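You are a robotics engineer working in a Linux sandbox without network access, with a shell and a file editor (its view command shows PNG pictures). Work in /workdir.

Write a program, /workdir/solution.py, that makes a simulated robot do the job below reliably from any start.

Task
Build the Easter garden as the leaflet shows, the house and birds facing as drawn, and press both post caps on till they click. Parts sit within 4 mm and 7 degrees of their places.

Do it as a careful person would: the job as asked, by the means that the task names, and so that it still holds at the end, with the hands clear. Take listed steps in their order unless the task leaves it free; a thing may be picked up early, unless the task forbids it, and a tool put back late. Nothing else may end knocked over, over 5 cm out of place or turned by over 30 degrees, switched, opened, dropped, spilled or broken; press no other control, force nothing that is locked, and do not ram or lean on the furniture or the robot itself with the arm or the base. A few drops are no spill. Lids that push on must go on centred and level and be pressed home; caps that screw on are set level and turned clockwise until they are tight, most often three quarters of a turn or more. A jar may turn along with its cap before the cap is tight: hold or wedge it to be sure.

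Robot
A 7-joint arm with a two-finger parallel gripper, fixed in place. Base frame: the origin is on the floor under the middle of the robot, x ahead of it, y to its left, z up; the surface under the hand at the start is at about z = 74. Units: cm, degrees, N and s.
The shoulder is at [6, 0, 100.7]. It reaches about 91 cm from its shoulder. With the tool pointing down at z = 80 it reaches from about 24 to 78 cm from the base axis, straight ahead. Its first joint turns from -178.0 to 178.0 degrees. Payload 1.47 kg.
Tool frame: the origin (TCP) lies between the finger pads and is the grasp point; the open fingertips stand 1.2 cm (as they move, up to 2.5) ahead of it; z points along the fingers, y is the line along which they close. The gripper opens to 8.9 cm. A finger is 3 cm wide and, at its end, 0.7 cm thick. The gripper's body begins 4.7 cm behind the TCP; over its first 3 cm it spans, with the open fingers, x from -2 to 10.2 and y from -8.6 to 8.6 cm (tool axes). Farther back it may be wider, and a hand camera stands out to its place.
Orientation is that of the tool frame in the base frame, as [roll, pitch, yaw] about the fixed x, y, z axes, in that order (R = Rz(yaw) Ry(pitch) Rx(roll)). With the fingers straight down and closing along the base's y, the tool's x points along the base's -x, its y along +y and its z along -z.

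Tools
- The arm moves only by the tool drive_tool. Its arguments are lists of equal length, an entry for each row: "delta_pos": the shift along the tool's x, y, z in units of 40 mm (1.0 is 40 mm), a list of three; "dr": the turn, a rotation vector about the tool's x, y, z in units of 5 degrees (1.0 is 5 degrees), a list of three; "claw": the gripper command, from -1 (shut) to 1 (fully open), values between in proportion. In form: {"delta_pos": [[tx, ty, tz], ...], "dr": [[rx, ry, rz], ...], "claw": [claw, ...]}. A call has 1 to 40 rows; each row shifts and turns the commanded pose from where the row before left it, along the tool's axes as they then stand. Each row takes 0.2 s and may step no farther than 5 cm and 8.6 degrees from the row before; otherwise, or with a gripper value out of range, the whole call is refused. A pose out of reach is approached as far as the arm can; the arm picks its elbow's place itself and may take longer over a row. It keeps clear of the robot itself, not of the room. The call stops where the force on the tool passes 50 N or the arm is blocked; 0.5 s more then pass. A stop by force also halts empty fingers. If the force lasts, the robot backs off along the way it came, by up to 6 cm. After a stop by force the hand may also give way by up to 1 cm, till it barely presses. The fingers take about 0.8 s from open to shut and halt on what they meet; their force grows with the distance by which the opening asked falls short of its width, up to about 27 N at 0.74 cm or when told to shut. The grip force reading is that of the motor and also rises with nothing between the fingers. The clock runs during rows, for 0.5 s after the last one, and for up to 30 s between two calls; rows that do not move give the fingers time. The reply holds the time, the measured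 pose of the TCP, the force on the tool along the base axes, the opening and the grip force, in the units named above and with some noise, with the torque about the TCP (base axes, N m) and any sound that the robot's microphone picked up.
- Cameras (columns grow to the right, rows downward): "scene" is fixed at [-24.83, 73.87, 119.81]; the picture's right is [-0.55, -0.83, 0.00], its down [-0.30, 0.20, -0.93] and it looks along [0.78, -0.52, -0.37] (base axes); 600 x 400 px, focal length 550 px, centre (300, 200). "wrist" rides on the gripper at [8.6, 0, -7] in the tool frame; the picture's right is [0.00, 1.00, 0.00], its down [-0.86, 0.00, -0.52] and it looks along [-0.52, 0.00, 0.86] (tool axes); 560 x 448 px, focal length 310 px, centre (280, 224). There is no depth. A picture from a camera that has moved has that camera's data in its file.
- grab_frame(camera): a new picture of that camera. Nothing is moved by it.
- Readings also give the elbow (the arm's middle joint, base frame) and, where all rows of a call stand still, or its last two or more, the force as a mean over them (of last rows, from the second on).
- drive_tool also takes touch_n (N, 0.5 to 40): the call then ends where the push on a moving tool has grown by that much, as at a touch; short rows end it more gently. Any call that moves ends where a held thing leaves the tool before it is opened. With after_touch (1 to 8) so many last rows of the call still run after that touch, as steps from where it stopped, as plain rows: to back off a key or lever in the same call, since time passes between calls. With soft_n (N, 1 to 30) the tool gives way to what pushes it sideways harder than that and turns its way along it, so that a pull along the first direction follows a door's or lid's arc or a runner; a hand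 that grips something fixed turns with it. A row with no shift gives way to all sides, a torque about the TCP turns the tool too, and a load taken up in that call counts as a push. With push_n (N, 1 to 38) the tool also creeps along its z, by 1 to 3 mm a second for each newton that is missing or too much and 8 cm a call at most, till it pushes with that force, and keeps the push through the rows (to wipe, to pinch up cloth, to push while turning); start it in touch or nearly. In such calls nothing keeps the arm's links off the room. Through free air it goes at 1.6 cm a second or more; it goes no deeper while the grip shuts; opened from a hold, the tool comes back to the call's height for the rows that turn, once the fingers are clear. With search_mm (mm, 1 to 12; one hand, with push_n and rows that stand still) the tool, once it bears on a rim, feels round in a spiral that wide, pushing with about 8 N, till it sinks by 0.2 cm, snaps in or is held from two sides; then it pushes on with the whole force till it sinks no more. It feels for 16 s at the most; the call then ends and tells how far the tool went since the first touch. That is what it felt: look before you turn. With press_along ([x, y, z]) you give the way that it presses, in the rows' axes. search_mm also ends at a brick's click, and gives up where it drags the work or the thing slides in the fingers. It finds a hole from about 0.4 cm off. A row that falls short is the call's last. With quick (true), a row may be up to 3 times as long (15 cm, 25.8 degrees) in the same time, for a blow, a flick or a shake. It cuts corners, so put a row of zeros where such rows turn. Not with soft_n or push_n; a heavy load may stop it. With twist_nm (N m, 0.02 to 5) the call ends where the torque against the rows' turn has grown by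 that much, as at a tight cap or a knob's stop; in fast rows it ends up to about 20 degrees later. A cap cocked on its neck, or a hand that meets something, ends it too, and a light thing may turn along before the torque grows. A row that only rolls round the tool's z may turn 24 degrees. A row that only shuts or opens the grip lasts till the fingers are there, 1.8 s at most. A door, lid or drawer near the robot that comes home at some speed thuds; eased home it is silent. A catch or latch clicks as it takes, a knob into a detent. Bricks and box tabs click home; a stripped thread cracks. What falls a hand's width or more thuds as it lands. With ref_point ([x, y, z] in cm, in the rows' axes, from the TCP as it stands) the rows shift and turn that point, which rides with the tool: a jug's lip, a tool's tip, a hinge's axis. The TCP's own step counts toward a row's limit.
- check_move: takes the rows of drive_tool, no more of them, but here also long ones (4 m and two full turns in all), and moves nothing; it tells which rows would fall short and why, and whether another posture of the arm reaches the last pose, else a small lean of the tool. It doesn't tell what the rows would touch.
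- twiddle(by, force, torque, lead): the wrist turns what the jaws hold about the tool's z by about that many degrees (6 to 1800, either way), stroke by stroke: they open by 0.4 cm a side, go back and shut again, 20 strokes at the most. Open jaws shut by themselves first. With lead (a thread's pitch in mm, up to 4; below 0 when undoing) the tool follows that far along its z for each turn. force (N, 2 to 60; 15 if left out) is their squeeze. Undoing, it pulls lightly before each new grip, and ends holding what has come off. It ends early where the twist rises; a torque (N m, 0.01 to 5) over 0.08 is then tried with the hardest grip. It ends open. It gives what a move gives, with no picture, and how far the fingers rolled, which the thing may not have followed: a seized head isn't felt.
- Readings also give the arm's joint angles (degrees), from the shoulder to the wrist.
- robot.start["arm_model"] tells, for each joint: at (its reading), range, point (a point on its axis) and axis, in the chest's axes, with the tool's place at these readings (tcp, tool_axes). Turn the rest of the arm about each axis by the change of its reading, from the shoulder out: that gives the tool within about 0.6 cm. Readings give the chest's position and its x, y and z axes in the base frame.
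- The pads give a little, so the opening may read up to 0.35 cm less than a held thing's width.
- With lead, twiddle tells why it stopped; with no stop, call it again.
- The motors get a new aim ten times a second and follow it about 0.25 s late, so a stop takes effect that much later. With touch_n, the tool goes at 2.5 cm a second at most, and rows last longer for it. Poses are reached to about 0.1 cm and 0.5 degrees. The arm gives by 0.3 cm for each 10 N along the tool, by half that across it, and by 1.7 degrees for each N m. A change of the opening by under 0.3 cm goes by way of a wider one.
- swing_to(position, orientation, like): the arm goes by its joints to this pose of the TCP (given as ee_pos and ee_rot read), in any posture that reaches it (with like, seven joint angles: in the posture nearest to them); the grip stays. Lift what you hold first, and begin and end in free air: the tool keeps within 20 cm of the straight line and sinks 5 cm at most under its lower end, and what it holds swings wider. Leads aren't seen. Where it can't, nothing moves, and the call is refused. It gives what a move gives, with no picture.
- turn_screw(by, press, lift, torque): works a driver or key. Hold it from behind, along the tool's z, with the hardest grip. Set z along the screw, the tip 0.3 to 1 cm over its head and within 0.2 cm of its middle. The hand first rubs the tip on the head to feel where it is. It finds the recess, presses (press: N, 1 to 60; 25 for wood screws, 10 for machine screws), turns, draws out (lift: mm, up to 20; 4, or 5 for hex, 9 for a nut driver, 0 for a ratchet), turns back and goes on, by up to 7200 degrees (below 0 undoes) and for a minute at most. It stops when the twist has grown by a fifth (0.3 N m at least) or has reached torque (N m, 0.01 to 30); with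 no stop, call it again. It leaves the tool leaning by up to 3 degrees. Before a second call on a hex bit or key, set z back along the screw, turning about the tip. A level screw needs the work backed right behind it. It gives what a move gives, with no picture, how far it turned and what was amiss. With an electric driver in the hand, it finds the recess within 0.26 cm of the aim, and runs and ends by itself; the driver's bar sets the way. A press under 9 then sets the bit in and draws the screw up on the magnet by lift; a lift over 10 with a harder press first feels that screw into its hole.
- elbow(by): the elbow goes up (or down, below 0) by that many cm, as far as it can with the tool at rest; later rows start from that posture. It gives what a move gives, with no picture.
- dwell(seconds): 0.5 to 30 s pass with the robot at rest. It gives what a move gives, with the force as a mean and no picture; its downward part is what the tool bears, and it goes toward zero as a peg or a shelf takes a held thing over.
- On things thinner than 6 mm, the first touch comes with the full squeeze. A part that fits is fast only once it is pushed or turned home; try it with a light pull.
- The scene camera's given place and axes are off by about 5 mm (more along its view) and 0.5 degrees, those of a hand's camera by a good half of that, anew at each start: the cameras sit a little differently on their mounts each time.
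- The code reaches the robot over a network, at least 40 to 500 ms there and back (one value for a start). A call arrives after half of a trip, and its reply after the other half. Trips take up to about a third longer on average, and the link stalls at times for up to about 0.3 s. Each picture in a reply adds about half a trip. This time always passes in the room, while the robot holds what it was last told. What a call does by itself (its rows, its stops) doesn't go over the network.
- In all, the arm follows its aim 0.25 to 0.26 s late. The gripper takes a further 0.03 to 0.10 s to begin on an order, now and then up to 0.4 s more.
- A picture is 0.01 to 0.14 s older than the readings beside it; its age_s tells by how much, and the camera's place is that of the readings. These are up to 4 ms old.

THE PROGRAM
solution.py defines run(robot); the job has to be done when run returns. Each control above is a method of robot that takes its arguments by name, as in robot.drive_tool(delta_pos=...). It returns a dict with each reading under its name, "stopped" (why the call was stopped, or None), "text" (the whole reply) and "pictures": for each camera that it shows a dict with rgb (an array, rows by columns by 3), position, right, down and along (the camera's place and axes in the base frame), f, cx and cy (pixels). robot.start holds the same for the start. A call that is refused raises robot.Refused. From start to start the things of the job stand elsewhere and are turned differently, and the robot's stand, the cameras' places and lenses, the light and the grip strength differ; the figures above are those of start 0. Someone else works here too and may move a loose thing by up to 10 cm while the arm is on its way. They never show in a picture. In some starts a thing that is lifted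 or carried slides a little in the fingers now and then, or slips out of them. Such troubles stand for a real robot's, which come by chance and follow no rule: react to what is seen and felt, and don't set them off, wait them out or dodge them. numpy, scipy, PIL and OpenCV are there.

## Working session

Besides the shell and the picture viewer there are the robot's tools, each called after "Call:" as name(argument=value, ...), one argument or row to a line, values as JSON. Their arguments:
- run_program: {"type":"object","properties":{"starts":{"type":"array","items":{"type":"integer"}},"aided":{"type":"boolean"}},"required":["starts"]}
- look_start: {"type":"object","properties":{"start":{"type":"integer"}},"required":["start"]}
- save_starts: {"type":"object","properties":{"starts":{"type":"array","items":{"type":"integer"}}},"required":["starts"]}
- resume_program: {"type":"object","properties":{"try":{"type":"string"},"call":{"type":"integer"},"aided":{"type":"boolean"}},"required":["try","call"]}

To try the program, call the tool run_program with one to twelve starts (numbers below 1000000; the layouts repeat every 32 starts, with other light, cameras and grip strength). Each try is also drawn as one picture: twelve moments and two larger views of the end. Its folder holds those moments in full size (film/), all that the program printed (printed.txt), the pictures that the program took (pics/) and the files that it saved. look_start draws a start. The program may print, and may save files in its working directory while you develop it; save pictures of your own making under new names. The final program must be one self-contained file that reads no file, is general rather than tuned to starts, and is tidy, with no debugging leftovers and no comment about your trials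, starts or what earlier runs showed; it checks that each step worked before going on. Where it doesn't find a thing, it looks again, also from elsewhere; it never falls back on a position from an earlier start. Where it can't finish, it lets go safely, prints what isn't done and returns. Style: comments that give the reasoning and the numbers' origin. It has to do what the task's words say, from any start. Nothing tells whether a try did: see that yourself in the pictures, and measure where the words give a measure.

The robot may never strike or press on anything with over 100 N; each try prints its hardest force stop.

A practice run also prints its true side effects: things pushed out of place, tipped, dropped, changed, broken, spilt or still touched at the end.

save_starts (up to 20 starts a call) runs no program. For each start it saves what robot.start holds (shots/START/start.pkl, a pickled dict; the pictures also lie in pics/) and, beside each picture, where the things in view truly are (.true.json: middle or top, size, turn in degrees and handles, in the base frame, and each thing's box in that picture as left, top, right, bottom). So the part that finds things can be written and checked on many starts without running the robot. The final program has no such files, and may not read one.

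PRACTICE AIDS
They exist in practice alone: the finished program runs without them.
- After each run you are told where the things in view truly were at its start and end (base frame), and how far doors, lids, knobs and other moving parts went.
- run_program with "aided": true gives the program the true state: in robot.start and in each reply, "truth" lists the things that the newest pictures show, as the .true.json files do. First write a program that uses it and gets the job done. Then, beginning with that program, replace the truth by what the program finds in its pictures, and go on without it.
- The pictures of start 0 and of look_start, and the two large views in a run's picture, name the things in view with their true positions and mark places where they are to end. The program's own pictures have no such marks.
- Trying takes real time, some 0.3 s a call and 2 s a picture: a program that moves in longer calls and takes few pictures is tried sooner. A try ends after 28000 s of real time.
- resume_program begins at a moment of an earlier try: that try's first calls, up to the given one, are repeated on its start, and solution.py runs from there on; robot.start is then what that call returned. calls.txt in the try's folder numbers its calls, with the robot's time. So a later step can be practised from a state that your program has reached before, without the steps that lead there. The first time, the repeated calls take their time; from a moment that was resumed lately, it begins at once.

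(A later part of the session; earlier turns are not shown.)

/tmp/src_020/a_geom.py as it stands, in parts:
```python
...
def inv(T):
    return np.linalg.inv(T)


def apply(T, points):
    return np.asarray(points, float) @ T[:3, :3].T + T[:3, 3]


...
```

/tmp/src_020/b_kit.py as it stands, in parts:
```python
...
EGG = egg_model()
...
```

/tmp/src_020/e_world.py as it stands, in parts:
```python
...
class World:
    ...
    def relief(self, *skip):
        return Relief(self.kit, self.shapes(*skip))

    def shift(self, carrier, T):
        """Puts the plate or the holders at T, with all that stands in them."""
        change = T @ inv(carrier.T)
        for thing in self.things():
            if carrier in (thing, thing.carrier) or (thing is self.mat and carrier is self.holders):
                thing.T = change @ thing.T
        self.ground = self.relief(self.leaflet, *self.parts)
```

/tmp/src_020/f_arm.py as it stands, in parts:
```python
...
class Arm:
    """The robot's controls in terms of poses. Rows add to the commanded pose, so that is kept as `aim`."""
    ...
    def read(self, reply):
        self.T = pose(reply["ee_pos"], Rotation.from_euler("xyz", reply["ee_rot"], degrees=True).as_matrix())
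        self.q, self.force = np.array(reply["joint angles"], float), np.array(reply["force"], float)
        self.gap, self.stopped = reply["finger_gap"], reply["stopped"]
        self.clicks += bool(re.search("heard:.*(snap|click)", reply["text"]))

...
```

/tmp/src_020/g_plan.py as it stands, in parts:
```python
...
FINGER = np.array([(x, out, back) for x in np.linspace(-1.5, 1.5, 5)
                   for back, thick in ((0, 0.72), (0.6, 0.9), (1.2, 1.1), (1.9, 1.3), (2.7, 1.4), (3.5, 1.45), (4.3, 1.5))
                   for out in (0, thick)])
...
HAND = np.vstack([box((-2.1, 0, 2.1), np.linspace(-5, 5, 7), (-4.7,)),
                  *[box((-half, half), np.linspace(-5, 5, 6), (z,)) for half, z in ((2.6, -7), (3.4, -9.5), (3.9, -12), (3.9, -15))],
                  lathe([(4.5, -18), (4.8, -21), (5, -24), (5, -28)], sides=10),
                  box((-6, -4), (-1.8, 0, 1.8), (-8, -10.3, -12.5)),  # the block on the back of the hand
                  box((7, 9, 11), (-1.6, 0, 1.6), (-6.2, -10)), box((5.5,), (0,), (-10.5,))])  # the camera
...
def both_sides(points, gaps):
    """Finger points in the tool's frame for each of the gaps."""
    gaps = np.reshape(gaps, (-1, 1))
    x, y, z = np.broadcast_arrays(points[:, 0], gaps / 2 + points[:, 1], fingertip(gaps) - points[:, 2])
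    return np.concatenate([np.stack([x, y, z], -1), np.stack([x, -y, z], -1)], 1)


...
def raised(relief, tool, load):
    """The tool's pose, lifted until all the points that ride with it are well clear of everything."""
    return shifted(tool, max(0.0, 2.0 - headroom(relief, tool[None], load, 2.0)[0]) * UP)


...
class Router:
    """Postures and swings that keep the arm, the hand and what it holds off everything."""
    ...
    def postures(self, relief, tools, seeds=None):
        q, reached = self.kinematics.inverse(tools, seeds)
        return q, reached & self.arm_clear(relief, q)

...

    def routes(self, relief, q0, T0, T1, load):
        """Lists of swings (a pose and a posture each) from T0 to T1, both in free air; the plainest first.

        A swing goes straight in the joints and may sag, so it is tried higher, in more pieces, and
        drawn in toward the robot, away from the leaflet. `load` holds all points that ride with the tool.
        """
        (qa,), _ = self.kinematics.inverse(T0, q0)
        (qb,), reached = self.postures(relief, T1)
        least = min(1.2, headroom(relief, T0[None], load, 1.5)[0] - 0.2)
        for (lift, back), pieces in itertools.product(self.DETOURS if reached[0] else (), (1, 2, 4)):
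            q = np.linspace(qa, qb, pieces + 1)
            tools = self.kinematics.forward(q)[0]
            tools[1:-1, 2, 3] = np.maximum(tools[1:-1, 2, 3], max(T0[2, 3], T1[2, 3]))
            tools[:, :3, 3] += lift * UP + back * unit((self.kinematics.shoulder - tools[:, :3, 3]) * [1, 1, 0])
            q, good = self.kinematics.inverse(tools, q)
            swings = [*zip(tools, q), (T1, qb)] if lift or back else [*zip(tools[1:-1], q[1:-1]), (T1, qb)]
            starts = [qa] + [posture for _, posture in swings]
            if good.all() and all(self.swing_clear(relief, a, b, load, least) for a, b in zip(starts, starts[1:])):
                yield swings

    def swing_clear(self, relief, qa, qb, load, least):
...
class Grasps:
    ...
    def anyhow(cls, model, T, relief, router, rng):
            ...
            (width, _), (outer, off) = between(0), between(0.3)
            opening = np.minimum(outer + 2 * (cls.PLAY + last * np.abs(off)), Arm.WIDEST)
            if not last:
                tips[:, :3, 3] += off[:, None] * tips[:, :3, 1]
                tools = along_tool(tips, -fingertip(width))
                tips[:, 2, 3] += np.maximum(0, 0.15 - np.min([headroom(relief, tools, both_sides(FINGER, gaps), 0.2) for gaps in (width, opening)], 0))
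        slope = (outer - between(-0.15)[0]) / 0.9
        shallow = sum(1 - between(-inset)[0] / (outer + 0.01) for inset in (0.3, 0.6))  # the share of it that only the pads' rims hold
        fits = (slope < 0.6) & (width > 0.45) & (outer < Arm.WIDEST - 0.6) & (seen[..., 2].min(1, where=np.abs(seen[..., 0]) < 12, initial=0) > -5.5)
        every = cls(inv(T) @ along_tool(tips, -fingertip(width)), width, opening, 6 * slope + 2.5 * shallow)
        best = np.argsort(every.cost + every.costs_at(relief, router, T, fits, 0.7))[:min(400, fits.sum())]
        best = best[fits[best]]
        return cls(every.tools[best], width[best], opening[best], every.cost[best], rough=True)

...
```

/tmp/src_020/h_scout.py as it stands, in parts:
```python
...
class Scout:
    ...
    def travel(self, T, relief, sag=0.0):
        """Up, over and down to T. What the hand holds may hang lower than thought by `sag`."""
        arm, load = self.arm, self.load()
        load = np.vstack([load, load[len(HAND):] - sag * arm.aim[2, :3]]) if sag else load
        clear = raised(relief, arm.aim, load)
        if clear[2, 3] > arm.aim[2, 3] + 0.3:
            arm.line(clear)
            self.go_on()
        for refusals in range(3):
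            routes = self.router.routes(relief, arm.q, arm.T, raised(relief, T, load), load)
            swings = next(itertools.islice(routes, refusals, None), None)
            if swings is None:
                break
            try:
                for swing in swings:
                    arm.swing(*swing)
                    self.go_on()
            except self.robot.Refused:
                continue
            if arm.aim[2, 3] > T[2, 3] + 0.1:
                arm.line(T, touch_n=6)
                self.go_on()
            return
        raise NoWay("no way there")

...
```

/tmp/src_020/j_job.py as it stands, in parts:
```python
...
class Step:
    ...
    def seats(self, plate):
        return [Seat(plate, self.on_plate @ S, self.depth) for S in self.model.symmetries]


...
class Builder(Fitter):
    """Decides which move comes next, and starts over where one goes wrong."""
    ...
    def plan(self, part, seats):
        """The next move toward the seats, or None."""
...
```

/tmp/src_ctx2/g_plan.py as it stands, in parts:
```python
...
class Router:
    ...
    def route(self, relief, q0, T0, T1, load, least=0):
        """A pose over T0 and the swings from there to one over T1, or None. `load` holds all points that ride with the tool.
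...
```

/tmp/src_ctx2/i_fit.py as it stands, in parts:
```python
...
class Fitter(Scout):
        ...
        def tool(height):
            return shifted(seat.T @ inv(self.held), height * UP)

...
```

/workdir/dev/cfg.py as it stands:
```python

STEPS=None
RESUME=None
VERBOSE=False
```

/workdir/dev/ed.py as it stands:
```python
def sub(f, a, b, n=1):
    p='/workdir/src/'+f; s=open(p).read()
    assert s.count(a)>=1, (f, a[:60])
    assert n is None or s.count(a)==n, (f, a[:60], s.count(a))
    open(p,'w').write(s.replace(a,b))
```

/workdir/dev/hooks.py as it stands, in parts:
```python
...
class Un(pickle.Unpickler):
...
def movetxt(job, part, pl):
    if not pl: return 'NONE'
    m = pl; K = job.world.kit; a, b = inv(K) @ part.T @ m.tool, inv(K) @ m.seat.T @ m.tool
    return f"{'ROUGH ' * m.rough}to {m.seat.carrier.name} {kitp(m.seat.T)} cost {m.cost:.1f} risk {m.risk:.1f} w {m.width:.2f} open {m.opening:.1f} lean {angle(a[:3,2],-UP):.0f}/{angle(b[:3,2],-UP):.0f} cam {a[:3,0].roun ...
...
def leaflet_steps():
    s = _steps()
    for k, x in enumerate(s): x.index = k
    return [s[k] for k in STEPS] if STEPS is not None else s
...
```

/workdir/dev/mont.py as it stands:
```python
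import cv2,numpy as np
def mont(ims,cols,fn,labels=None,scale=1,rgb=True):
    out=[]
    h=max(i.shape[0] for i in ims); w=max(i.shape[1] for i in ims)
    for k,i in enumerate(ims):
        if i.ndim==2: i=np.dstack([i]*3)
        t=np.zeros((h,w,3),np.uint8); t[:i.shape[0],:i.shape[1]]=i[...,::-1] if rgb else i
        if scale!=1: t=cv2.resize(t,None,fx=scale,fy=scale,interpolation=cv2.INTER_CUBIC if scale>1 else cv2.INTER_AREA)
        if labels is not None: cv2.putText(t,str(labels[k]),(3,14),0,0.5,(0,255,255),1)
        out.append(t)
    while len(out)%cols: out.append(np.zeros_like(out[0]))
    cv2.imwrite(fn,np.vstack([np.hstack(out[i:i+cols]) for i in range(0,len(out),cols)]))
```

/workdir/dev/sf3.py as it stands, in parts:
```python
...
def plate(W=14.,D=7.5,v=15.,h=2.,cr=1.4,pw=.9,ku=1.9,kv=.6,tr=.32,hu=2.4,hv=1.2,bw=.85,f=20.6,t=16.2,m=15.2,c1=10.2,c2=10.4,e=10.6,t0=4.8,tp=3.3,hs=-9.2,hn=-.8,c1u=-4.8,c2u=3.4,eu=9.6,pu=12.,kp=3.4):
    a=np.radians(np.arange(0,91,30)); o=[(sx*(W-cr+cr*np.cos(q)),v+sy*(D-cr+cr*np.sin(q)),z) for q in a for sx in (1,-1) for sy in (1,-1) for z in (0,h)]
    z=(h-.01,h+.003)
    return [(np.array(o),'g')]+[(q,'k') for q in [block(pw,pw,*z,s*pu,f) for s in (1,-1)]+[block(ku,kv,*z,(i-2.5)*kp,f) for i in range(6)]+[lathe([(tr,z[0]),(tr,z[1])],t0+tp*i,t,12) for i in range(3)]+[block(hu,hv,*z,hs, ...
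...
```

```bash
cd /workdir; cat dev/lib.py | head -70; ls runs/020_start13/ | tr '\n' ' '; sed -n '924,934p' runs/020_start13/calls.txt; cat dev/mk.sh
```

```text
import glob,os,pickle,time,sys,json
_src=os.path.join(os.path.dirname(os.path.abspath(__file__)),'..','src')
for _f in sorted(glob.glob(_src+'/*.py')): exec(compile(open(_f).read(),_f,'exec'))
from mont import mont
np.set_printoptions(precision=3,suppress=True,linewidth=200)
def overlay(things,v,S=2,at=None,half=None,gamma=.75,col=(0,255,255),others=()):
    if at is None: M=np.array([[S,0,(S-1)/2],[0,S,(S-1)/2]]); size=tuple((v.size*S).astype(int))
    else: c=v.pixels(at); M=np.array([[S,0,half*S-S*c[0]],[0,S,half*S-S*c[1]]]); size=(int(2*half*S),)*2
    im=cv2.warpAffine(v.rgb,M,size,flags=cv2.INTER_CUBIC); im=(255*(im/255.)**gamma).astype(np.uint8)
    for m,T in things:
        p,n=outline(m,T,v,others)
        for q in v.pixels(apply(T,p))@M[:,:2].T+M[:,2]: cv2.circle(im,tuple(np.round(q).astype(int)),1 if S>2 else 0,col,-1)
    return im
def views_of(run,mount=None):
    mount=np.eye(4) if mount is None else mount; L=pickle.load(open(f'/workdir/runs/{run}/log.pkl','rb'))
    out=[]
    for l in L:
        v=View(l['pic'],mount,l['T'],l['gap']) if l['cam']=='wrist' else View(l['pic'],np.eye(4)); v.tag=l.get('tag'); v.truth=l.get('truth'); v.cam=l['cam']; out.append(v)
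    return out
def yaw(T): return np.degrees(np.arctan2(T[1,0],T[0,0]))
def cal_views(run):
    K,m=pickle.load(open(f'/workdir/runs/{run}/cal.pkl','rb')); return K,views_of(run,m)
def topview(vs,K,z=0,S=8,U=(-58,58),W=(-16,52),grid=10):
    u,w=np.meshgrid(np.arange(U[0],U[1],1/S),np.arange(W[1],W[0],-1/S)); X=apply(K,np.stack([u,w,u*0+z],-1)); best=np.full(u.shape,1e9); im=np.zeros(u.shape+(3,),np.uint8)
    for v in vs:
        p=v.pixels(X); d=np.linalg.norm((X-v.T[:3,3])[...,:2],axis=-1)/(v.T[2,3]-74); ok=v.shows(p,1)&(d<best); best[ok]=d[ok]
        im[ok]=cv2.remap(v.rgb,p.astype(np.float32),None,cv2.INTER_LINEAR)[ok]
    for k in range(-60,60,grid):
        if U[0]<k<U[1]: im[::5,int((k-U[0])*S)]=255; cv2.putText(im,str(k),(int((k-U[0])*S),im.shape[0]-3),0,.4,(255,255,0))
        if W[0]<k<W[1]: im[int((W[1]-k)*S),::5]=255; cv2.putText(im,str(k),(2,int((W[1]-k)*S)),0,.4,(255,255,0))
    return im
def shape_fit(fn,par,free,items,dof=(),reaches=(5,3,2,1.5),sig=.5):
    """items: list of [T,views]; fits shared shape parameters and each item's pose"""
    par=dict(par); par0=dict(par); E=np.eye(6)[list(dof)]; nd=len(dof)
    def pts(raw,key):
        k,i,j,t=key; P=[np.asarray(r[0],float) for r in raw]; off=np.cumsum([0]+[len(p) for p in P]); P=np.vstack(P); return P[off[k]+i]*(1-t)[:,None]+P[off[k]+j]*t[:,None]
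    for reach in reaches:
        m=Model(*fn(**par)); own=np.concatenate([[k]*len(s.ends) for k,s in enumerate(m.solids)]); ends=np.vstack([s.ends for s in m.solids]); D=[]
        for n,(T,vs) in enumerate(items):
            for mt in match(m,T,vs,reach):
                a,d=m.edges[:,0],m.edges[:,1]-m.edges[:,0]; t=((mt[1][:,None]-a)*d).sum(-1)/(d*d).sum(-1); e=np.linalg.norm(a+np.clip(t,0,1)[...,None]*d-mt[1][:,None],axis=-1).argmin(1)
                D.append((n,mt,(own[e],ends[e,0],ends[e,1],t[np.arange(len(e)),e])))
        def un(x): return {**par,**dict(zip(free,x))},[nudged(T,x[len(free)+n*nd:len(free)+n*nd+nd]@E if nd else np.zeros(6),T[:3,3]) for n,(T,_) in enumerate(items)]
        def res(x):
            p,Ts=un(x); raw=fn(**p)
            return np.concatenate([misses(Ts[n],mt[0],pts(raw,key),mt[2],mt[3])*mt[4] for n,mt,key in D]+[[(p[k]-par0[k])/sig for k in free]])
        s=least_squares(res,np.r_[[par[k] for k in free],np.zeros(nd*len(items))],loss='cauchy',f_scale=max(.3,reach/5),max_nfev=12)
        par,Ts=un(s.x)
        for it,T in zip(items,Ts): it[0]=T
    print(fn.__name__,'med',np.median(np.abs(s.fun)).round(2),{k:round(float(par[k]),3) for k in free}); return par
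import inspect
def defaults(fn): return {k:p.default for k,p in inspect.signature(fn).parameters.items()}
def labels(v,things,step=1):
    yy,xx=np.mgrid[:448:step,:560:step]; rays=v.rays(np.c_[xx.ravel(),yy.ravel()]); best=np.full(len(rays),np.inf); lab=np.full(len(rays),'',object)
    for m,T in things:
        d,k=cast(m.solids,apply(inv(T),v.T[:3,3]),rays@T[:3,:3]); w=d<best; best[w]=d[w]; lab[w]=m.paints[k[w]]
    return lab.reshape(xx.shape)
def truth_of(s):
    out={}
    for f in glob.glob(f'/workdir/shots/{s%32}/pics/*.true.json'):
        for t in json.load(open(f))['things']: out[(t['name'],*t['centre'])]=t
    return list(out.values())
TNAMES={'hen house':HOUSE,'hen house roof':ROOF,'wooden hen':HEN,'peg chick':CHICK,'garden egg':EGG,'post cap':CAP,'fence picket':PICKET,'fence post':POST,'fence rail':RAIL}
def vs_truth(m,T,truth):
    c=apply(T,m.middle); cand=[t for t in truth if TNAMES.get(t['name'])is m or ('tulip' in t['name'] and m in TULIPS.values())]
    cand=[t for t in cand if np.linalg.norm(t['centre']-c)<4]
    tilt=angle(T[:3,2],UP)
    if not cand: return f'tilt {tilt:.0f}'
    t=min(cand,key=lambda t:np.linalg.norm(t['centre']-c)); per=360/len(m.symmetries)
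    y=yaw(T)+90*(m is CHICK) if not m.round else np.degrees(np.arctan2(T[1,2],T[0,2]))+90
calls.txt film film.png log.txt pics pics.pkl printed.txt solution.py state0023.pkl state0077.pkl state0101.pkl state0125.pkl state0148.pkl state0178.pkl state0201.pkl state0209.pkl state0239.pkl state0266.pkl state0301.pkl state0325.pkl state0347.pkl state0376.pkl state0405.pkl state0434.pkl state0454.pkl state0504.pkl state0531.pkl state0547.pkl state0571.pkl state0588.pkl state0618.pkl state0647.pkl state0676.pkl state0705.pkl state0735.pkl state0777.pkl state0803.pkl state0835.pkl state0873.pkl state0910.pkl state0942.pkl 924 1758.1 s swing_to
925 1759.8 s swing_to
926 1761.3 s swing_to
927 1764.2 s swing_to
928 1767.3 s swing_to
929 1767.6 s grab_frame
930 1769.7 s drive_tool
931 1771.0 s drive_tool
932 1773.8 s drive_tool
933 1774.8 s drive_tool
934 1776.0 s drive_tool
#!/bin/bash
# mk.sh [STEPS] [RESUME] [VERBOSE] [extra.py]
cd /workdir; printf '\nSTEPS=%s\nRESUME=%s\nVERBOSE=%s\n' "${1:-None}" "${2:-None}" "${3:-False}" > dev/cfg.py
cat src/*.py dev/cfg.py dev/hooks.py $4 > solution.py; python3 -m py_compile solution.py
```

```bash
cd /workdir/dev; sed -n 70,120p lib.py; cat > t58.py <<'E'
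from lib import *
exec(open('cfg.py').read()); LOGNAME='/dev/null'; exec(open('hooks.py').read().split('_run, _Builder')[0])
st=Un(open('../runs/020_start13/state0942.pkl','rb')).load(); s0=Un(open('../runs/020_start13/state0910.pkl','rb')).load()
W=s0['world']; W.shift(W.plate,W.plate.T); kin=s0['kin']; R=Router(kin)
egg=[p for p in W.parts if p.model is EGG][0]
job=Builder.__new__(Builder); job.world=W; job.router=R; job.rng=np.random.default_rng(0)
step=leaflet_steps()[19]; m=job.plan(egg,step.seats(W.plate)); print(movetxt(job,egg,m) if False else m.cost)
rel=W.relief(egg); A=egg.T@m.tool; B=m.seat.T@m.tool
load=np.vstack([HAND,both_sides(FINGER,2.6)[0],apply(inv(m.tool),EGG.skin)])
A=raised(rel,A,load); B=raised(rel,B,load); q,_=R.postures(rel,A); print(q, A[:3,3],B[:3,3])
for k,sw in enumerate(R.routes(rel,q[0],A,B,load)):
    print(k); 
    for T,qq in sw: print('  ',T[:3,3].round(1),qq.round(0))
    if k>4: break
print(kin.low,kin.high)
E
python3 -W ignore t58.py 2>&1 | tail -40
```

```text
    y=yaw(T)+90*(m is CHICK) if not m.round else np.degrees(np.arctan2(T[1,2],T[0,2]))+90
    if m.round: per=360
    return f"d {np.round(c-t['centre'],2)} tilt {tilt:.0f}/{t['tilt']} dyaw {(y-t['yaw']+per/2)%per-per/2:.1f}"
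ALL = [MAT, HOLDERS, PLATE, LEAFLET, POST, PICKET, RAIL, CAP, HOUSE, ROOF, HEN, CHICK, EGG, *TULIPS.values()]
def runpath(run):
    r,_,s=str(run).partition('s'); return glob.glob(f'/workdir/runs/{int(r):03d}_start{s or "*"}')[0]
def shots(run):
    L=pickle.load(open(runpath(run)+'/pics.pkl','rb')); F=sorted((f for f in glob.glob(runpath(run)+'/pics/*.png') if '/000_' not in f),key=lambda f:int(os.path.basename(f).split('_')[0]))
    J=[np.array(json.load(open(f[:-3]+'json'))['position']) for f in F]
    for p in L: p['file']=F[int(np.argmin([np.abs(j-p['pic']['position']).sum() for j in J]))]
    return {p['call']:p for p in L}
def shot(run,call,P=None,off=0):
    """view, world, held part (or None), record"""
    p=(P or shots(run))[call]; f=p['file']
    pic=dict(p['pic'],rgb=cv2.imread(f)[...,::-1]); v=View(pic,p['mount'].copy(),p['T'],p['gap']) if p['cam']=='wrist' else View(pic,np.eye(4))
    s=p['snap']
    if s is None: return v,None,None,p
    W=World.__new__(World); th=[Thing(n,ALL[k],T) for n,k,T,c in s['things']]; W.mat,W.holders,W.plate,W.leaflet=th[:4]; W.parts=th[4:]; W.tint=s['tint']
    for t,(n,k,T,c) in zip(th,s['things']): t.carrier={'plate':W.plate,'holders':W.holders,None:None}[c]
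    W.ground=W.relief(W.leaflet,*W.parts); p['held']=s['held']
    return v,W,(None if s['part'] is None else W.parts[s['part']]),p
2.4280832717606025
[[  18.9    64.2    -6.19   53.95  -18.74   38.75 -132.25]] [83.71 17.36 80.68] [55.64 23.85 85.08]
0
   [83.7 17.4 84.7] [  19.   61.   -6.   54.  -18.   42. -134.]
   [55.6 23.9 89.1] [ 11.  23.   4. 103.  33.  62.  66.]
   [55.6 23.9 85.1] [ 11.  26.   4. 105.  34.  58.  63.]
1
   [83.7 17.4 84.7] [  19.   61.   -6.   54.  -18.   42. -134.]
   [71.2 18.5 89.1] [ 15.  40.  -1.  75.   7.  58. -34.]
   [55.6 23.9 89.1] [ 11.  23.   4. 103.  33.  62.  66.]
   [55.6 23.9 85.1] [ 11.  26.   4. 105.  34.  58.  63.]
2
   [83.7 17.4 84.7] [  19.   61.   -6.   54.  -18.   42. -134.]
   [78.1 17.1 89.1] [ 17.  49.  -3.  63.  -5.  53. -85.]
   [71.2 18.5 89.1] [ 15.  40.  -1.  75.   7.  58. -34.]
   [63.6 20.9 89.1] [13. 31.  1. 89. 20. 61. 17.]
   [55.6 23.9 89.1] [ 11.  23.   4. 103.  33.  62.  66.]
   [55.6 23.9 85.1] [ 11.  26.   4. 105.  34.  58.  63.]
3
   [83.7 17.4 88.7] [  19.   58.   -5.   52.  -18.   47. -135.]
   [55.6 23.9 93.1] [ 11.  20.   4. 101.  32.  67.  68.]
   [55.6 23.9 85.1] [ 11.  26.   4. 105.  34.  58.  63.]
4
   [83.7 17.4 88.7] [  19.   58.   -5.   52.  -18.   47. -135.]
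   [71.2 18.5 93.1] [ 15.  38.  -2.  71.   7.  63. -33.]
   [55.6 23.9 93.1] [ 11.  20.   4. 101.  32.  67.  68.]
   [55.6 23.9 85.1] [ 11.  26.   4. 105.  34.  58.  63.]
5
   [83.7 17.4 88.7] [  19.   58.   -5.   52.  -18.   47. -135.]
   [78.1 17.1 93.1] [ 17.  47.  -3.  58.  -5.  59. -85.]
   [71.2 18.5 93.1] [ 15.  38.  -2.  71.   7.  63. -33.]
   [63.6 20.9 93.1] [13. 29.  1. 86. 19. 66. 18.]
   [55.6 23.9 93.1] [ 11.  20.   4. 101.  32.  67.  68.]
   [55.6 23.9 85.1] [ 11.  26.   4. 105.  34.  58.  63.]
[-165. -106. -165.    7. -165.  -85. -165.] [165. 108. 165. 171. 165. 168. 165.]
```

```bash
cd /workdir/dev; cat > /tmp/e1.py <<'E'
from ed import sub
sub('g_plan.py','''        fits = (slope < 0.6) & (width > 0.45) & (outer < Arm.WIDEST - 0.6) & (seen[..., 2].min(1, where=np.abs(seen[..., 0]) < 12, initial=0) > -5.5)
''','''        off_palm = seen[..., 2].min(1, where=np.abs(seen[..., 0]) < 12, initial=0) > -5.5
        fits = (slope < 0.6) & (width > 0.45) & (outer < Arm.WIDEST - 0.6) & (np.abs(off) < 0.4) & off_palm
''')
sub('g_plan.py','''    def routes(self, relief, q0, T0, T1, load):
        """Lists of swings (a pose and a posture each) from T0 to T1, both in free air; the plainest first.

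        A swing goes straight in the joints and may sag, so it is tried higher, in more pieces, and
        drawn in toward the robot, away from the leaflet. `load` holds all points that ride with the tool.
        """
''','''    def route(self, relief, q0, T0, T1, load, refusals=0):
        """The plainest list of swings (a pose and a posture each) from T0 to T1, both in free air; or None.

        A swing goes straight in the joints and may sag, so it is tried higher, in more pieces, and
        drawn in toward the robot, away from the leaflet. `load` holds all points that ride with the tool.
        Each time that the robot has refused a swing, the wider detours come first.
        """
''')
sub('g_plan.py','''        for (lift, back), pieces in itertools.product(self.DETOURS if reached[0] else (), (1, 2, 4)):
''','''        detours = np.roll(self.DETOURS, -2 * refusals, axis=0) if reached[0] else ()
        for (lift, back), pieces in itertools.product(detours, (2, 4) if refusals else (1, 2, 4)):
''')
sub('g_plan.py','''                yield swings
''','''                return swings
        return None
''')
sub('h_scout.py','''        for refusals in range(3):
            routes = self.router.routes(relief, arm.q, arm.T, raised(relief, T, load), load)
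            swings = next(itertools.islice(routes, refusals, None), None)
''','''        for refusals in range(4):
            swings = self.router.route(relief, arm.q, arm.T, raised(relief, T, load), load, refusals)
''')
E
python3 /tmp/e1.py 2>&1 || PYTHONPATH=. python3 /tmp/e1.py; grep -n "routes" ../src/*.py *.py | grep -v "^t[0-9]"; cat ../src/a_geom.py ../src/b_kit.py
```

```text
Traceback (most recent call last):
  File "/tmp/e1.py", line 1, in <module>
    from ed import sub
ModuleNotFoundError: No module named 'ed'
../src/g_plan.py:4:# Planning: room for the hand, routes, viewpoints and grasps
import contextlib
import copy
import functools
import itertools
import re

import cv2
import numpy as np
from scipy.optimize import least_squares
from scipy.spatial import ConvexHull, cKDTree
from scipy.spatial.transform import Rotation

# ---------------------------------------------------------------------------------------------
# Poses (4 x 4 matrices, cm) and convex solids
# ---------------------------------------------------------------------------------------------

X_AXIS, Y_AXIS, UP = np.eye(3)


def unit(v):
    v = np.asarray(v, float)
    return v / np.maximum(np.linalg.norm(v, axis=-1, keepdims=True), 1e-12)


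def turn(axis, degrees):
    return Rotation.from_rotvec(unit(axis) * np.radians(degrees)).as_matrix()


def turn_between(a, b):
    """The shortest rotation that takes direction a to direction b."""
    axis = np.cross(a, b)
    if np.linalg.norm(axis) < 1e-9:
        axis = np.cross(a, [0.6, 0.48, 0.64])
    return turn(axis, angle(a, b))


def angle(a, b):
    return np.degrees(np.arccos(np.clip((unit(a) * unit(b)).sum(-1), -1, 1)))


def turn_size(Ra, Rb):
    return np.degrees(np.arccos(np.clip(((Ra * Rb).sum((-1, -2)) - 1) / 2, -1, 1)))


def all_around(count):
    """Directions spread evenly over the sphere."""
    z, a = 1 - (2 * np.arange(count) + 1) / count, np.arange(count) * np.pi * (3 - np.sqrt(5))
    return np.c_[np.sqrt(1 - z * z) * np.cos(a), np.sqrt(1 - z * z) * np.sin(a), z]


def pose(p=(0, 0, 0), R=None):
    T = np.eye(4)
    T[:3, 3] = p
    if R is not None:
        T[:3, :3] = R
    return T


def inv(T):
    return np.linalg.inv(T)


def apply(T, points):
    return np.asarray(points, float) @ T[:3, :3].T + T[:3, 3]


def shifted(T, by):
    return pose(T[:3, 3] + by, T[:3, :3])


def nudged(T, step, about):
    """T after the shift step[:3] and the turn step[3:] (radians) about a point."""
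    R = Rotation.from_rotvec(step[3:]).as_matrix()
    return pose(about + step[:3] + R @ (T[:3, 3] - about), R @ T[:3, :3])


def difference(T, T0, about):
    """The step that nudges T0 to T; `about` is a point in their own frame."""
    return np.r_[apply(T, about) - apply(T0, about),
                 Rotation.from_matrix(T[:3, :3] @ T0[:3, :3].T).as_rotvec()]


class Solid:
    """The convex hull of some points, in one paint. A mark is only paint and has no bulk."""

    def __init__(self, points, paint, mark=False):
        self.points = np.asarray(points, float)
        self.paint, self.mark = paint, mark
        hull = ConvexHull(self.points)
        self.volume, normals, inside = hull.volume, hull.equations[:, :3], self.points.mean(0)
        pyramids = self.points[hull.simplices] - inside
        self.balance = inside + np.average(pyramids.sum(1) / 4, axis=0, weights=np.abs(np.linalg.det(pyramids)))
        self.planes = np.unique(hull.equations.round(5), axis=0).astype(np.float32)
        self.middle = (self.points.min(0) + self.points.max(0)) / 2
        self.radius = np.linalg.norm(self.points - self.middle, axis=1).max()
        face, corner = np.nonzero(hull.neighbors > np.arange(len(hull.neighbors))[:, None])
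        sides = np.stack([normals[face], normals[hull.neighbors[face, corner]]], 1)
        ends = np.stack([hull.simplices[face, (corner + k) % 3] for k in (1, 2)], 1)
        bend = angle(sides[:, 0], sides[:, 1])
        self.ends, self.sides, self.sharp = ends[bend > 0.5], sides[bend > 0.5], bend[bend > 0.5] > 50

    def distance(self, points):
        """Signed distance; beyond an edge or corner it reads too small, which is the safe side."""
        return (points.astype(np.float32) @ self.planes[:, :3].T + self.planes[:, 3]).max(-1)

    def hit(self, origin, rays):
        """How far along each unit ray the solid begins (inf where it is missed)."""
        depth = np.full(len(rays), np.inf)
        to = self.middle - origin
        near = np.nonzero(to @ to - (rays @ to) ** 2 < self.radius ** 2)[0]
        if len(near):
            slope = rays[near].astype(np.float32) @ self.planes[:, :3].T
            slope[slope == 0] = 1e-9
            t = -(self.planes[:, :3] @ origin + self.planes[:, 3]).astype(np.float32) / slope
            enter = np.where(slope < 0, t, -np.inf).max(1)
            leave = np.where(slope > 0, t, np.inf).min(1)
            depth[near] = np.where((enter < leave) & (enter > 0), enter, np.inf)
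        return depth


def box(xs, ys, zs):
    return np.array(list(itertools.product(xs, ys, zs)), float)


def block(wide, deep, z0, z1, x=0.0, y=0.0):
    return box((x - wide / 2, x + wide / 2), (y - deep / 2, y + deep / 2), (z0, z1))


def prism(outline_xz, y0, y1):
    return np.array([(x, y, z) for x, z in outline_xz for y in (y0, y1)], float)


def lathe(profile, x=0.0, y=0.0, sides=20):
    """A turned shape from (radius, z) pairs; the corners stand out by as much as the flats fall short."""
    a = np.arange(sides) * 2 * np.pi / sides
    grow = 2 / (1 + np.cos(np.pi / sides))
    return np.array([(x + grow * r * np.cos(t), y + grow * r * np.sin(t), z)
                     for r, z in profile for t in (a if r > 1e-6 else a[:1])])


def ball(middle, radii, pitch=0.0, sides=20):
    a = np.linspace(0, np.pi, sides // 2 + 1)
    grow = 2 / (1 + np.cos(np.pi / sides))
    round_ = grow * lathe(zip(np.sin(a), np.cos(a)), sides=sides)
    return (round_ * radii) @ turn(Y_AXIS, pitch).T + middle


def cast(solids, origin, rays):
    """For each ray the distance to the first solid and that solid's index (-1 for none)."""
    depths = np.array([s.hit(origin, rays) for s in solids])
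    depth = depths.min(0)
    return depth, np.where(np.isfinite(depth), depths.argmin(0), -1)


ROUND = 24  # so many turns stand for all those of a round part


class Model:
    """A rigid thing made of convex solids, in its own frame. It looks the same in `ways` turns about z."""

    def __init__(self, *solids, ways=1):
        self.ways, self.round = ways, ways == ROUND
        self.symmetries = [pose(R=turn(UP, 360 * k / ways)) for k in range(ways)]
        self.solids = [Solid(*s) for s in solids]
        self.bulk = [s for s in self.solids if not s.mark]
        self.points = np.vstack([s.points for s in self.bulk])
        self.middle = (self.points.min(0) + self.points.max(0)) / 2
        self.radius = np.linalg.norm(self.points - self.middle, axis=1).max()
        self.paints = np.array([s.paint for s in self.solids] + [""])
        self.edges = np.concatenate([s.points[s.ends] for s in self.solids])
        self.sides = np.concatenate([s.sides for s in self.solids])
        self.sharp = np.concatenate([s.sharp for s in self.solids])
        self.core = max(self.bulk, key=lambda s: s.volume)
        self.balance = np.average([s.balance for s in self.bulk], axis=0, weights=[s.volume for s in self.bulk])
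        self.corners = self.points[np.unique((self.points @ all_around(60).T).argmax(0))]

    def distance(self, points):
        return np.min([s.distance(points) for s in self.bulk], axis=0)

    def settled(self, R):
        """The attitude into which it rolls from R on level ground: its weight sinks as long as it can."""
        steps, up = unit(lathe([(0, 1), (0.02, 1), (0.07, 1)], sides=120)), R[2]  # of 0, 1 and 4 degrees, every way
        for _ in range(60):
            ups = steps @ turn_between(UP, up).T
            up = ups[((self.balance - self.points) @ ups.T).max(0).argmin()]
        return turn_between(R @ (UP if up[2] > 0.995 else up), UP) @ R

    def aspects(self):
        """What shows from each of many sides: 80 surface points, their solids and the area they stand for."""
        sides, step = all_around(150), self.radius / 22
        grid = np.stack(np.meshgrid(*[np.arange(-22.0, 23) * step] * 2), -1).reshape(-1, 2)
        points, solids, areas = [], [], []
        for side in sides:
            origin = self.middle + 30 * self.radius * side
            rays = unit(self.middle + grid @ turn_between(UP, side)[:, :2].T - origin)
            depth, solid = cast(self.solids, origin, rays)
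            hits = np.nonzero(solid >= 0)[0]
            some = hits[(np.arange(80) * 0.618 % 1 * len(hits)).astype(int)]
            points.append(origin + rays[some] * depth[some, None])
            solids.append(solid[some])
            areas.append(len(hits) * step ** 2)
        return sides, np.float32(points), np.array(solids), np.array(areas)

    def skin(self):
        """Points all over the surface."""
        return np.vstack([self.points, self.aspects[1].reshape(-1, 3)[::23]])


# ---------------------------------------------------------------------------------------------
# The kit. Its sizes and paints were measured from camera pictures of the parts.
# The kit's frame lies on the mat under the middle of the rail: x runs along the fence to the
# right, y away from the robot. The plate's frame is the same, 15 cm farther back. A part's frame
# has its origin at the foot and z up.
# ---------------------------------------------------------------------------------------------

MAT_THICKNESS = 0.6
PLATE_AT = pose((0, 15, 0))
PLATE_TOP = 2.0
FENCE_Y = 5.6
POST_XS = (-12.0, 12.0)
PICKET_XS = (-8.5, -5.1, -1.7, 1.7, 5.1, 8.5)
TULIP_HOLES = {"red": (4.8, 1.2), "pink": (8.1, 1.2), "purple": (11.4, 1.2)}
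HOUSE_HOLE, HEN_HOLE, EGG_HOLE = (-9.2, 0.2), (-0.8, 0.2), (9.6, -4.4)
CHICK_HOLES = ((-4.8, -4.8), (3.4, -4.6))
PEG = 1.1  # length of the pegs under the parts
SOCKET = 1.2  # depth of the holes, which pickets and stems go into fully
SMALL_PEG = block(0.78, 0.78, 0.05, PEG), "wood"  # its chamfered end doesn't show


def opening(wide, deep, z, x=0.0, y=0.0):
    return block(wide, deep, z - 0.01, z + 0.003, x, y), "hole", True


def plate_model():
    corner = 1.3
    outline = [(sx * (14 - corner + corner * np.cos(a)), sy * (7.5 - corner + corner * np.sin(a)), z)
               for a in np.radians([0, 30, 60, 90]) for sx in (1, -1) for sy in (1, -1) for z in (0, PLATE_TOP)]
    return Model((outline, "green"),
                 *[opening(1.02, 1.02, PLATE_TOP, x, FENCE_Y) for x in POST_XS],
                 *[opening(1.83, 0.53, PLATE_TOP, x, FENCE_Y) for x in PICKET_XS],
                 *[(lathe([(0.31, PLATE_TOP - 0.01), (0.31, PLATE_TOP + 0.003)], *at, 12), "hole", True)
                   for at in TULIP_HOLES.values()],
                 opening(2.43, 1.23, PLATE_TOP, *HOUSE_HOLE),
                 *[opening(0.83, 0.83, PLATE_TOP, *at) for at in (HEN_HOLE, EGG_HOLE, *CHICK_HOLES)])


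def egg_model():
    def radius(z):  # two half ellipses that meet at the widest place
        return 1.3 * np.sqrt(np.clip(1 - ((z - 2.49) / np.where(z < 2.49, 1.655, 1.94)) ** 2, 0, 1))

    a = np.linspace(0, np.pi / 2, 6)
    z = np.r_[2.49 - 1.655 * np.cos(a[:-1]), 2.49 + 1.94 * np.sin(a)]
    return Model(SMALL_PEG, (lathe(zip(radius(z), z)), "teal"),
                 *[(lathe([(radius(h) + 0.015, h) for h in (mid - 0.13, mid + 0.13)]), "white", True)
                   for mid in (2.23, 3.09)], ways=4)


def house_model():
    arch = [(0.89 * np.cos(a), 3.1 + 0.89 * np.sin(a)) for a in np.linspace(0, np.pi, 7)]
    return Model((block(2.4, 1.2, 0, PEG), "wood"), (block(4.8, 4.0, PEG, 5.69), "cream"),
                 (block(1.0, 1.0, 5.69, 6.76), "wood"),
                 (prism(arch + [(-0.89, PEG + 0.02), (0.89, PEG + 0.02)], -2.02, -1.99), "brown", True))


def beak(x0, x1, z):
    return np.vstack([box((x0,), (-0.23, 0.23), (z - 0.22, z + 0.22)), (x1, 0, z)]), "orange"


def tulip_model(paint):
    return Model((lathe([(0.3, 0), (0.3, 5)], sides=12), "stem"),
                 (lathe([(0.35, 4.83), (0.77, 5.03), (1.02, 5.5), (1.075, 6), (1.03, 6.6), (0.9, 7.25)]), paint),
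                 ways=ROUND)


PLATE = plate_model()
# A post is 1.6 cm square, but its rounded edges draw its outline in.
POST = Model((block(0.97, 0.97, 0.02, PEG + 0.02), "wood"), (block(1.54, 1.54, PEG + 0.02, 4.68), "white"),
             (lathe([(0.255, 4.68), (0.255, 6.35), (0.2, 6.5)], sides=12), "wood"), ways=4)
PICKET = Model((prism([(-0.9, 0), (0.9, 0), (-0.9, 6.6), (0.9, 6.6), (-0.1, 7.8), (0.1, 7.8)], -0.25, 0.25), "white"),
               ways=2)
RAIL = Model((block(26, 1.7, 0, 0.8), "white"),
             *[opening(2.09, 0.83, z, x) for x in PICKET_XS for z in (0.8, 0.007)],
             *[opening(0.78, 0.78, z, x) for x in POST_XS for z in (0.8, 0.007)], ways=2)
RAIL.symmetries += [S @ pose((0, 0, 0.8), turn(X_AXIS, 180)) for S in RAIL.symmetries]  # either side may be up
CAP = Model((lathe([(0.68, 0), (0.876, 0.2), (1, 0.45), (1.01, 1.15), (0.97, 1.45), (0.835, 1.72), (0.59, 1.92), (0, 2)]),
             "blue"), (lathe([(0.3, -0.003), (0.3, 0.01)], sides=12), "hole", True), ways=ROUND)
HOUSE = house_model()
ROOF = Model((prism([(-3.1, 0), (3.1, 0), (-3.1, 0.39), (3.1, 0.39), (0, 2.76)], -2.4, 2.4), "red"), opening(1.03, 1.03, 0.007), ways=2)
TULIPS = {paint: tulip_model(paint) for paint in TULIP_HOLES}
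HEN = Model(SMALL_PEG, (lathe([(0.86, PEG), (1.01, 1.755)], sides=16), "orange"),
            (ball((0, 0, 2.75), (1.99, 1.3, 1.43)), "white"), (ball((1.21, 0, 4.41), (0.88, 0.88, 1.28), 0, 16), "white"),
            (box((0.755, 1.68), (-0.14, 0.14), (5.3, 6.1)), "red"), beak(1.97, 2.62, 4.82),
            (np.vstack([prism([(-1, 4.09), (-1.81, 2.87)], -0.34, 0.34),
                        prism([(-2.26, 4.42), (-2.14, 4.65)], -0.28, 0.28)]), "white"),
            *[(ball((1.62, y, 4.74), [0.13] * 3, 0, 6), "black", True) for y in (-0.65, 0.65)])
CHICK = Model(SMALL_PEG, (ball((0, 0, 2.28), (1.416, 1.416, 1.44)), "yellow"),
              (ball((0.24, 0, 4.36), [1.04] * 3, 0, 16), "yellow"), beak(1.2, 1.83, 4.32),
              *[(ball((-0.08, y, 2.62), (0.81, 0.2, 0.66), 9.5, 10), "yellow") for y in (-1.29, 1.29)],
              *[(ball((0.99, y, 4.74), [0.15] * 3, 0, 6), "black", True) for y in (-0.47, 0.47)])
EGG = egg_model()
NAMES = {POST: "post", PICKET: "picket", RAIL: "rail", CAP: "cap", HOUSE: "house", ROOF: "roof", HEN: "hen",
         CHICK: "chick", EGG: "egg", **{tulip: paint + " tulip" for paint, tulip in TULIPS.items()}}

HOLDER_TOP = 1.3
RACKED_POSTS = [(x, 6.5) for x in (-21.5, -28)]
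RACKED_PICKETS = [(x, y) for y in (14, 21) for x in (-20.5, -25.5, -30.5)]
RAIL_REST = 0.8
TULIP_STANDS = [(x, 21.5) for x in (20.5, 26, 31.5)]
PEG_STANDS = [(21, 14), (28, 14), (33.8, 14), (32, 5.5)]
HOUSE_STAND = (23.5, 5.5)
TABLE_FRONT = -10.3
MAT = Model((box((-39, 39), (-7, 26), (-MAT_THICKNESS, 0)), "mat"))
HOLDERS = Model(*[(block(wide, deep, 0, HOLDER_TOP, x, y), "wood") for x, y, wide, deep in (
                    (-24.75, 6.5, 10.1, 2.6), (-25.5, 14, 14, 2), (-25.5, 21, 14, 2), (26, 21.5, 14.2, 2),
                    (27.4, 14, 16.4, 2.6), (23.5, 5.5, 4.8, 3.6), (32, 5.5, 3.2, 2.6))],
                *[(block(1, 4.4, 0, RAIL_REST, x), "wood") for x in (-8.5, 8.5)],
                *[(lathe([(0.2, 0), (0.2, 0.6)], x, -1.5, 8), "wood") for x, _ in RACKED_POSTS],
                *[opening(0.82, 0.82, HOLDER_TOP, *at) for at in PEG_STANDS],
                opening(2.42, 1.22, HOLDER_TOP, *HOUSE_STAND))
# The leaflet leans back on a foot 19 cm deep; the wedge takes in every lean from 58 to 70 degrees.
LEAFLET = Model(([(x, y, z) for x in (-21, 21) for y, z in ((0, 0), (0, 0.3), (10.5, 28.5), (16.5, 26), (19.1, 0))], "white"))


def fingertip(gap):
    """How far the fingertips stand ahead of the TCP: the fingers swing on 5.5 cm links."""
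    return np.sqrt(5.5 ** 2 - (gap / 2 - 0.9) ** 2) - 2.99


def finger_blocks(gap):
    """The corners of each finger and of its knuckle in the tool's frame, as the wrist camera shows them."""
    outlines = ((1.5, [(0, 0), (0.72, 0), (1.3, 1.9), (1.5, 4.3), (0, 4.3)]),
                (1.8, [(0.1, 4.2), (2.0, 4.2), (3.7, 6.2), (4.2, 8.5), (0.1, 7.0)]))
    return [np.array([(x, side * (gap / 2 + out), fingertip(gap) - back) for out, back in outline for x in (-half, half)])
            for half, outline in outlines for side in (1, -1)]
```

```bash
cd /workdir; cat src/d_vision.py
```

```text
# ---------------------------------------------------------------------------------------------
# Pictures, and fitting a model's outline to the edges in them
# ---------------------------------------------------------------------------------------------

def camera_pose(picture):
    axes = np.array([picture["right"], picture["down"], picture["along"]]).T
    return pose(picture["position"], Rotation.from_matrix(axes).as_matrix())


class View:
    """A picture and its camera. `mount` is the camera's error on its mount, shared by all its views."""

    def __init__(self, picture, mount, tool=None, gap=None):
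        self.given, self.mount, self.tool, self.gap = camera_pose(picture), mount, tool, gap
        self.f, self.centre = picture["f"], np.array([picture["cx"], picture["cy"]]) - 0.5
        self.rgb = np.ascontiguousarray(picture["rgb"], np.uint8)
        self.size = np.array(self.rgb.shape[1::-1])
        self.heeded = np.ones(self.rgb.shape[:2], np.float32)  # 0 where edges don't count
        self.mask_fingers()

    @property
    def T(self):
        return self.given @ self.mount

    def mask_fingers(self, pads_too=True):
        """Notes where the fingers don't hide the view. What they hold shows in front of their pads."""
        fingers = np.zeros(self.rgb.shape[:2], np.uint8)
        for corners in finger_blocks(self.gap) if self.tool is not None else ():
            corners = corners[pads_too | (corners[:, 0] > 0)]
            cv2.fillConvexPoly(fingers, cv2.convexHull(self.pixels(apply(self.tool, corners)).round().astype(np.int32)), 1)
        self.clear = cv2.dilate(fingers, np.ones((7, 7), np.uint8)) == 0

    def pixels(self, points):
        seen = apply(inv(self.T), points)
        return seen[..., :2] / np.maximum(seen[..., 2:], 0.5) * self.f + self.centre

    def rays(self, pixels):
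        return unit(np.c_[(pixels - self.centre) / self.f, np.ones(len(pixels))]) @ self.T[:3, :3].T

    def on_level(self, pixels, z):
        """Where the pixels' rays meet a level plane."""
        rays, origin = self.rays(pixels), self.T[:3, 3]
        return origin + rays * ((z - origin[2]) / np.minimum(rays[:, 2], -1e-3))[:, None]

    def shows(self, pixels, border=4):
        """Whether the pixels lie in the picture and beside the fingers."""
        at = np.clip(np.round(pixels), 0, self.size - 1).astype(int)
        return ((pixels >= border) & (pixels < self.size - border)).all(-1) & self.clear[at[..., 1], at[..., 0]]


def hidden(things, origin, points, slack=0.05):
    """Which points one of the things (pairs of a model and a pose) hides from the origin."""
    reach, rays = np.linalg.norm(points - origin, axis=1), unit(points - origin)
    covered = np.zeros(len(points), bool)
    for model, T in things:
        to = apply(T, model.middle) - origin
        near = np.nonzero(to @ to - (rays @ to) ** 2 < model.radius ** 2)[0]
        if len(near):
            covered[near] |= cast(model.bulk, apply(inv(T), origin), rays[near] @ T[:3, :3])[0] < reach[near] - slack
    return covered


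def outline(model, T, view, others=(), footed=False):
    """Points of the model where the picture should show an edge, and that edge's normals in the picture.

    They lie 2.5 px apart. Where the foot matters most (`footed`), its edges get four times as many,
    and the top, where a tulip's petals leave the model's outline, gets none.
    """
    origin = apply(inv(T), view.T[:3, 3])
    facing = (model.sides * (origin - model.edges[:, :1])).sum(-1) > 0
    crease = facing.all(1) & model.sharp
    chosen = (facing[:, 0] != facing[:, 1]) | crease
    edges, crease = model.edges[chosen], crease[chosen]
    along = np.diff(view.pixels(apply(T, edges)), axis=1)[:, 0]
    length = np.linalg.norm(along, axis=1)
    spacing = np.where(footed & (edges[..., 2].max(1) < PEG + 0.03), 0.6, 2.5)
    count = np.where(length < 0.5, 0, np.clip(length / spacing, 1, 60)).astype(int)
    edge = np.repeat(np.arange(len(edges)), count)
    share = (np.arange(len(edge)) - (np.cumsum(count) - count)[edge] + 0.5) / count[edge]
    points = edges[edge, 0] + share[:, None] * (edges[edge, 1] - edges[edge, 0])
    pixels = view.pixels(apply(T, points))
    keep = view.shows(pixels) & ~(footed & (points[:, 2] > 6.3))
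    keep[keep] = ~hidden([(model, T), *others], view.T[:3, 3], apply(T, points[keep]))
    points, pixels, edge = points[keep], pixels[keep], edge[keep]
    normals = unit(along[edge])[:, ::-1] * [1, -1]
    left, right = (cast(model.solids, origin, view.rays(pixels + side * normals) @ T[:3, :3])[1] for side in (1.2, -1.2))
    keep = (model.paints[left] != model.paints[right]) | (crease[edge] & (left == right) & (left >= 0))
    return points[keep], normals[keep]


def nearest_edges(view, pixels, normals, reach):
    """How far along its normal from each pixel an edge lies, and how plain it is (0 to 1)."""
    t = np.arange(-reach - 1, reach + 1.01, 0.25)
    line = pixels[:, None] + t[:, None] * normals[:, None]
    image, across = view.rgb.astype(np.float32), normals[:, None, ::-1] * [1, -1]
    profile = sum(cv2.remap(image, np.float32(line + side * across), None, cv2.INTER_CUBIC) for side in (-1, 0, 1)) / 3
    slope, t = np.linalg.norm(profile[:, 4:] - profile[:, :-4], axis=2), t[3:-3]
    before, middle, after = slope[:, :-2], slope[:, 1:-1], slope[:, 2:]
    merit = ((middle >= before) & (middle > after)) * np.minimum(middle, 40) * np.exp(-0.5 * (t / (0.6 * reach)) ** 2)
    merit *= cv2.remap(view.heeded, np.float32(line[:, 3:-3]), None, cv2.INTER_NEAREST)
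    best = np.arange(len(merit)), merit.argmax(1)
    a, b, c = before[best], middle[best], after[best]
    found = merit[best] > 0
    # The grain makes slopes of about 4 levels a pixel; from 19 on an edge counts in full.
    return t[best[1]] + found * 0.125 * (a - c) / np.minimum(a - 2 * b + c, -1e-6), found * np.clip((b - 4) / 15, 0, 1)


def match(model, T, views, reach, others=(), footed=False):
    """For each view: the outline's points and normals, the pixels of the edges found, and their weights."""
    matches = []
    for view in views:
        points, normals = outline(model, T, view, others, footed)
        if len(points):
            pixels = view.pixels(apply(T, points))
            offset, weight = nearest_edges(view, pixels, normals, reach)
            matches.append((view, points, normals, pixels + offset[:, None] * normals, weight))
    return matches


def misses(T, view, points, normals, pixels):
    return ((view.pixels(apply(T, points)) - pixels) * normals).sum(1)


def near(T0, about, shift, degrees, axes=np.eye(3)):
    """A prior: the pose is T0, give or take so much along and about each of the axes (columns)."""
    spread = np.r_[np.broadcast_to(shift, 3), np.radians(np.broadcast_to(degrees, 3))]
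    return lambda T: (difference(T, T0, about).reshape(2, 3) @ axes).ravel() / spread


def fit(model, T, views, prior, reaches=(4, 2.5, 1.5), others=(), footed=False):
    """The pose near T whose outline lies on the pictures' edges, and the share of the outline that does."""
    noise = 1.0  # px; neighbouring samples err together, so each counts less than its own scatter says
    for reach in reaches:
        matches = match(model, T, views, reach, others, footed)
        for _ in range(4):
            about = apply(T, model.middle)
            errors = [prior(T)]
            slopes = [np.array([prior(nudged(T, 1e-4 * step, about)) - errors[0] for step in np.eye(6)]).T / 1e-4]
            for view, points, normals, pixels, weight in matches:
                miss, world = misses(T, view, points, normals, pixels), apply(T, points)
                seen = apply(inv(view.T), world)
                pull = np.c_[normals, -(normals * seen[:, :2]).sum(1) / seen[:, 2]] * (view.f / seen[:, 2:]) @ view.T[:3, :3].T
                weight = np.sqrt(weight / (1 + (miss / (reach / 4)) ** 2)) / noise
                errors.append(weight * miss)
                slopes.append(weight[:, None] * np.c_[pull, np.cross(world - about, pull)])
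            J = np.vstack(slopes)
            T = nudged(T, -np.linalg.solve(J.T @ J + np.eye(6), J.T @ np.concatenate(errors)), about)
    slack = 1.4 if footed else 0.9  # px; a held part is so near that the model's own errors show
    on_edge = [np.minimum(1, 2 * m[4]) * (np.abs(misses(T, *m[:4])) < slack) for m in matches]
    return T, np.concatenate(on_edge).mean() if matches else 0.0


def calibrate(plate, views, others=()):
    """Corrects the views' mount in place, and gives the plate's pose and how well it fits.

    The plate lies level; seen from several sides, its holes tell its place from the camera's error.
    """
    mount, level = views[0].mount, np.eye(6)[[0, 1, 2, 5]]
    spread = np.r_[0.3, 0.3, 0.5, np.radians([0.3] * 3)]  # the mount's error, as the robot's sheet gives it

    def errors(x):
        mount[:] = nudged(np.eye(4), x[:6], np.zeros(3))
        T = nudged(plate, x[6:] @ level, plate[:3, 3])
        return np.concatenate([misses(T, *m[:4]) * np.sqrt(m[4]) for m in matches] + [x[:6] / spread])

    for reach in (8, 5, 3, 2, 1.5):
        matches = match(PLATE, plate, views, reach, others)
        x = np.r_[difference(mount, np.eye(4), np.zeros(3)), np.zeros(4)]
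        x = least_squares(errors, x, loss="cauchy", f_scale=reach / 5, x_scale=np.r_[spread, 0.3, 0.3, 0.3, 0.01], max_nfev=15).x
        errors(x)
        plate = nudged(plate, x[6:] @ level, plate[:3, 3])
    for view in views:
        view.mask_fingers()
    return plate, np.concatenate([np.abs(misses(plate, *m[:4])) < 0.9 for m in matches]).mean()
```

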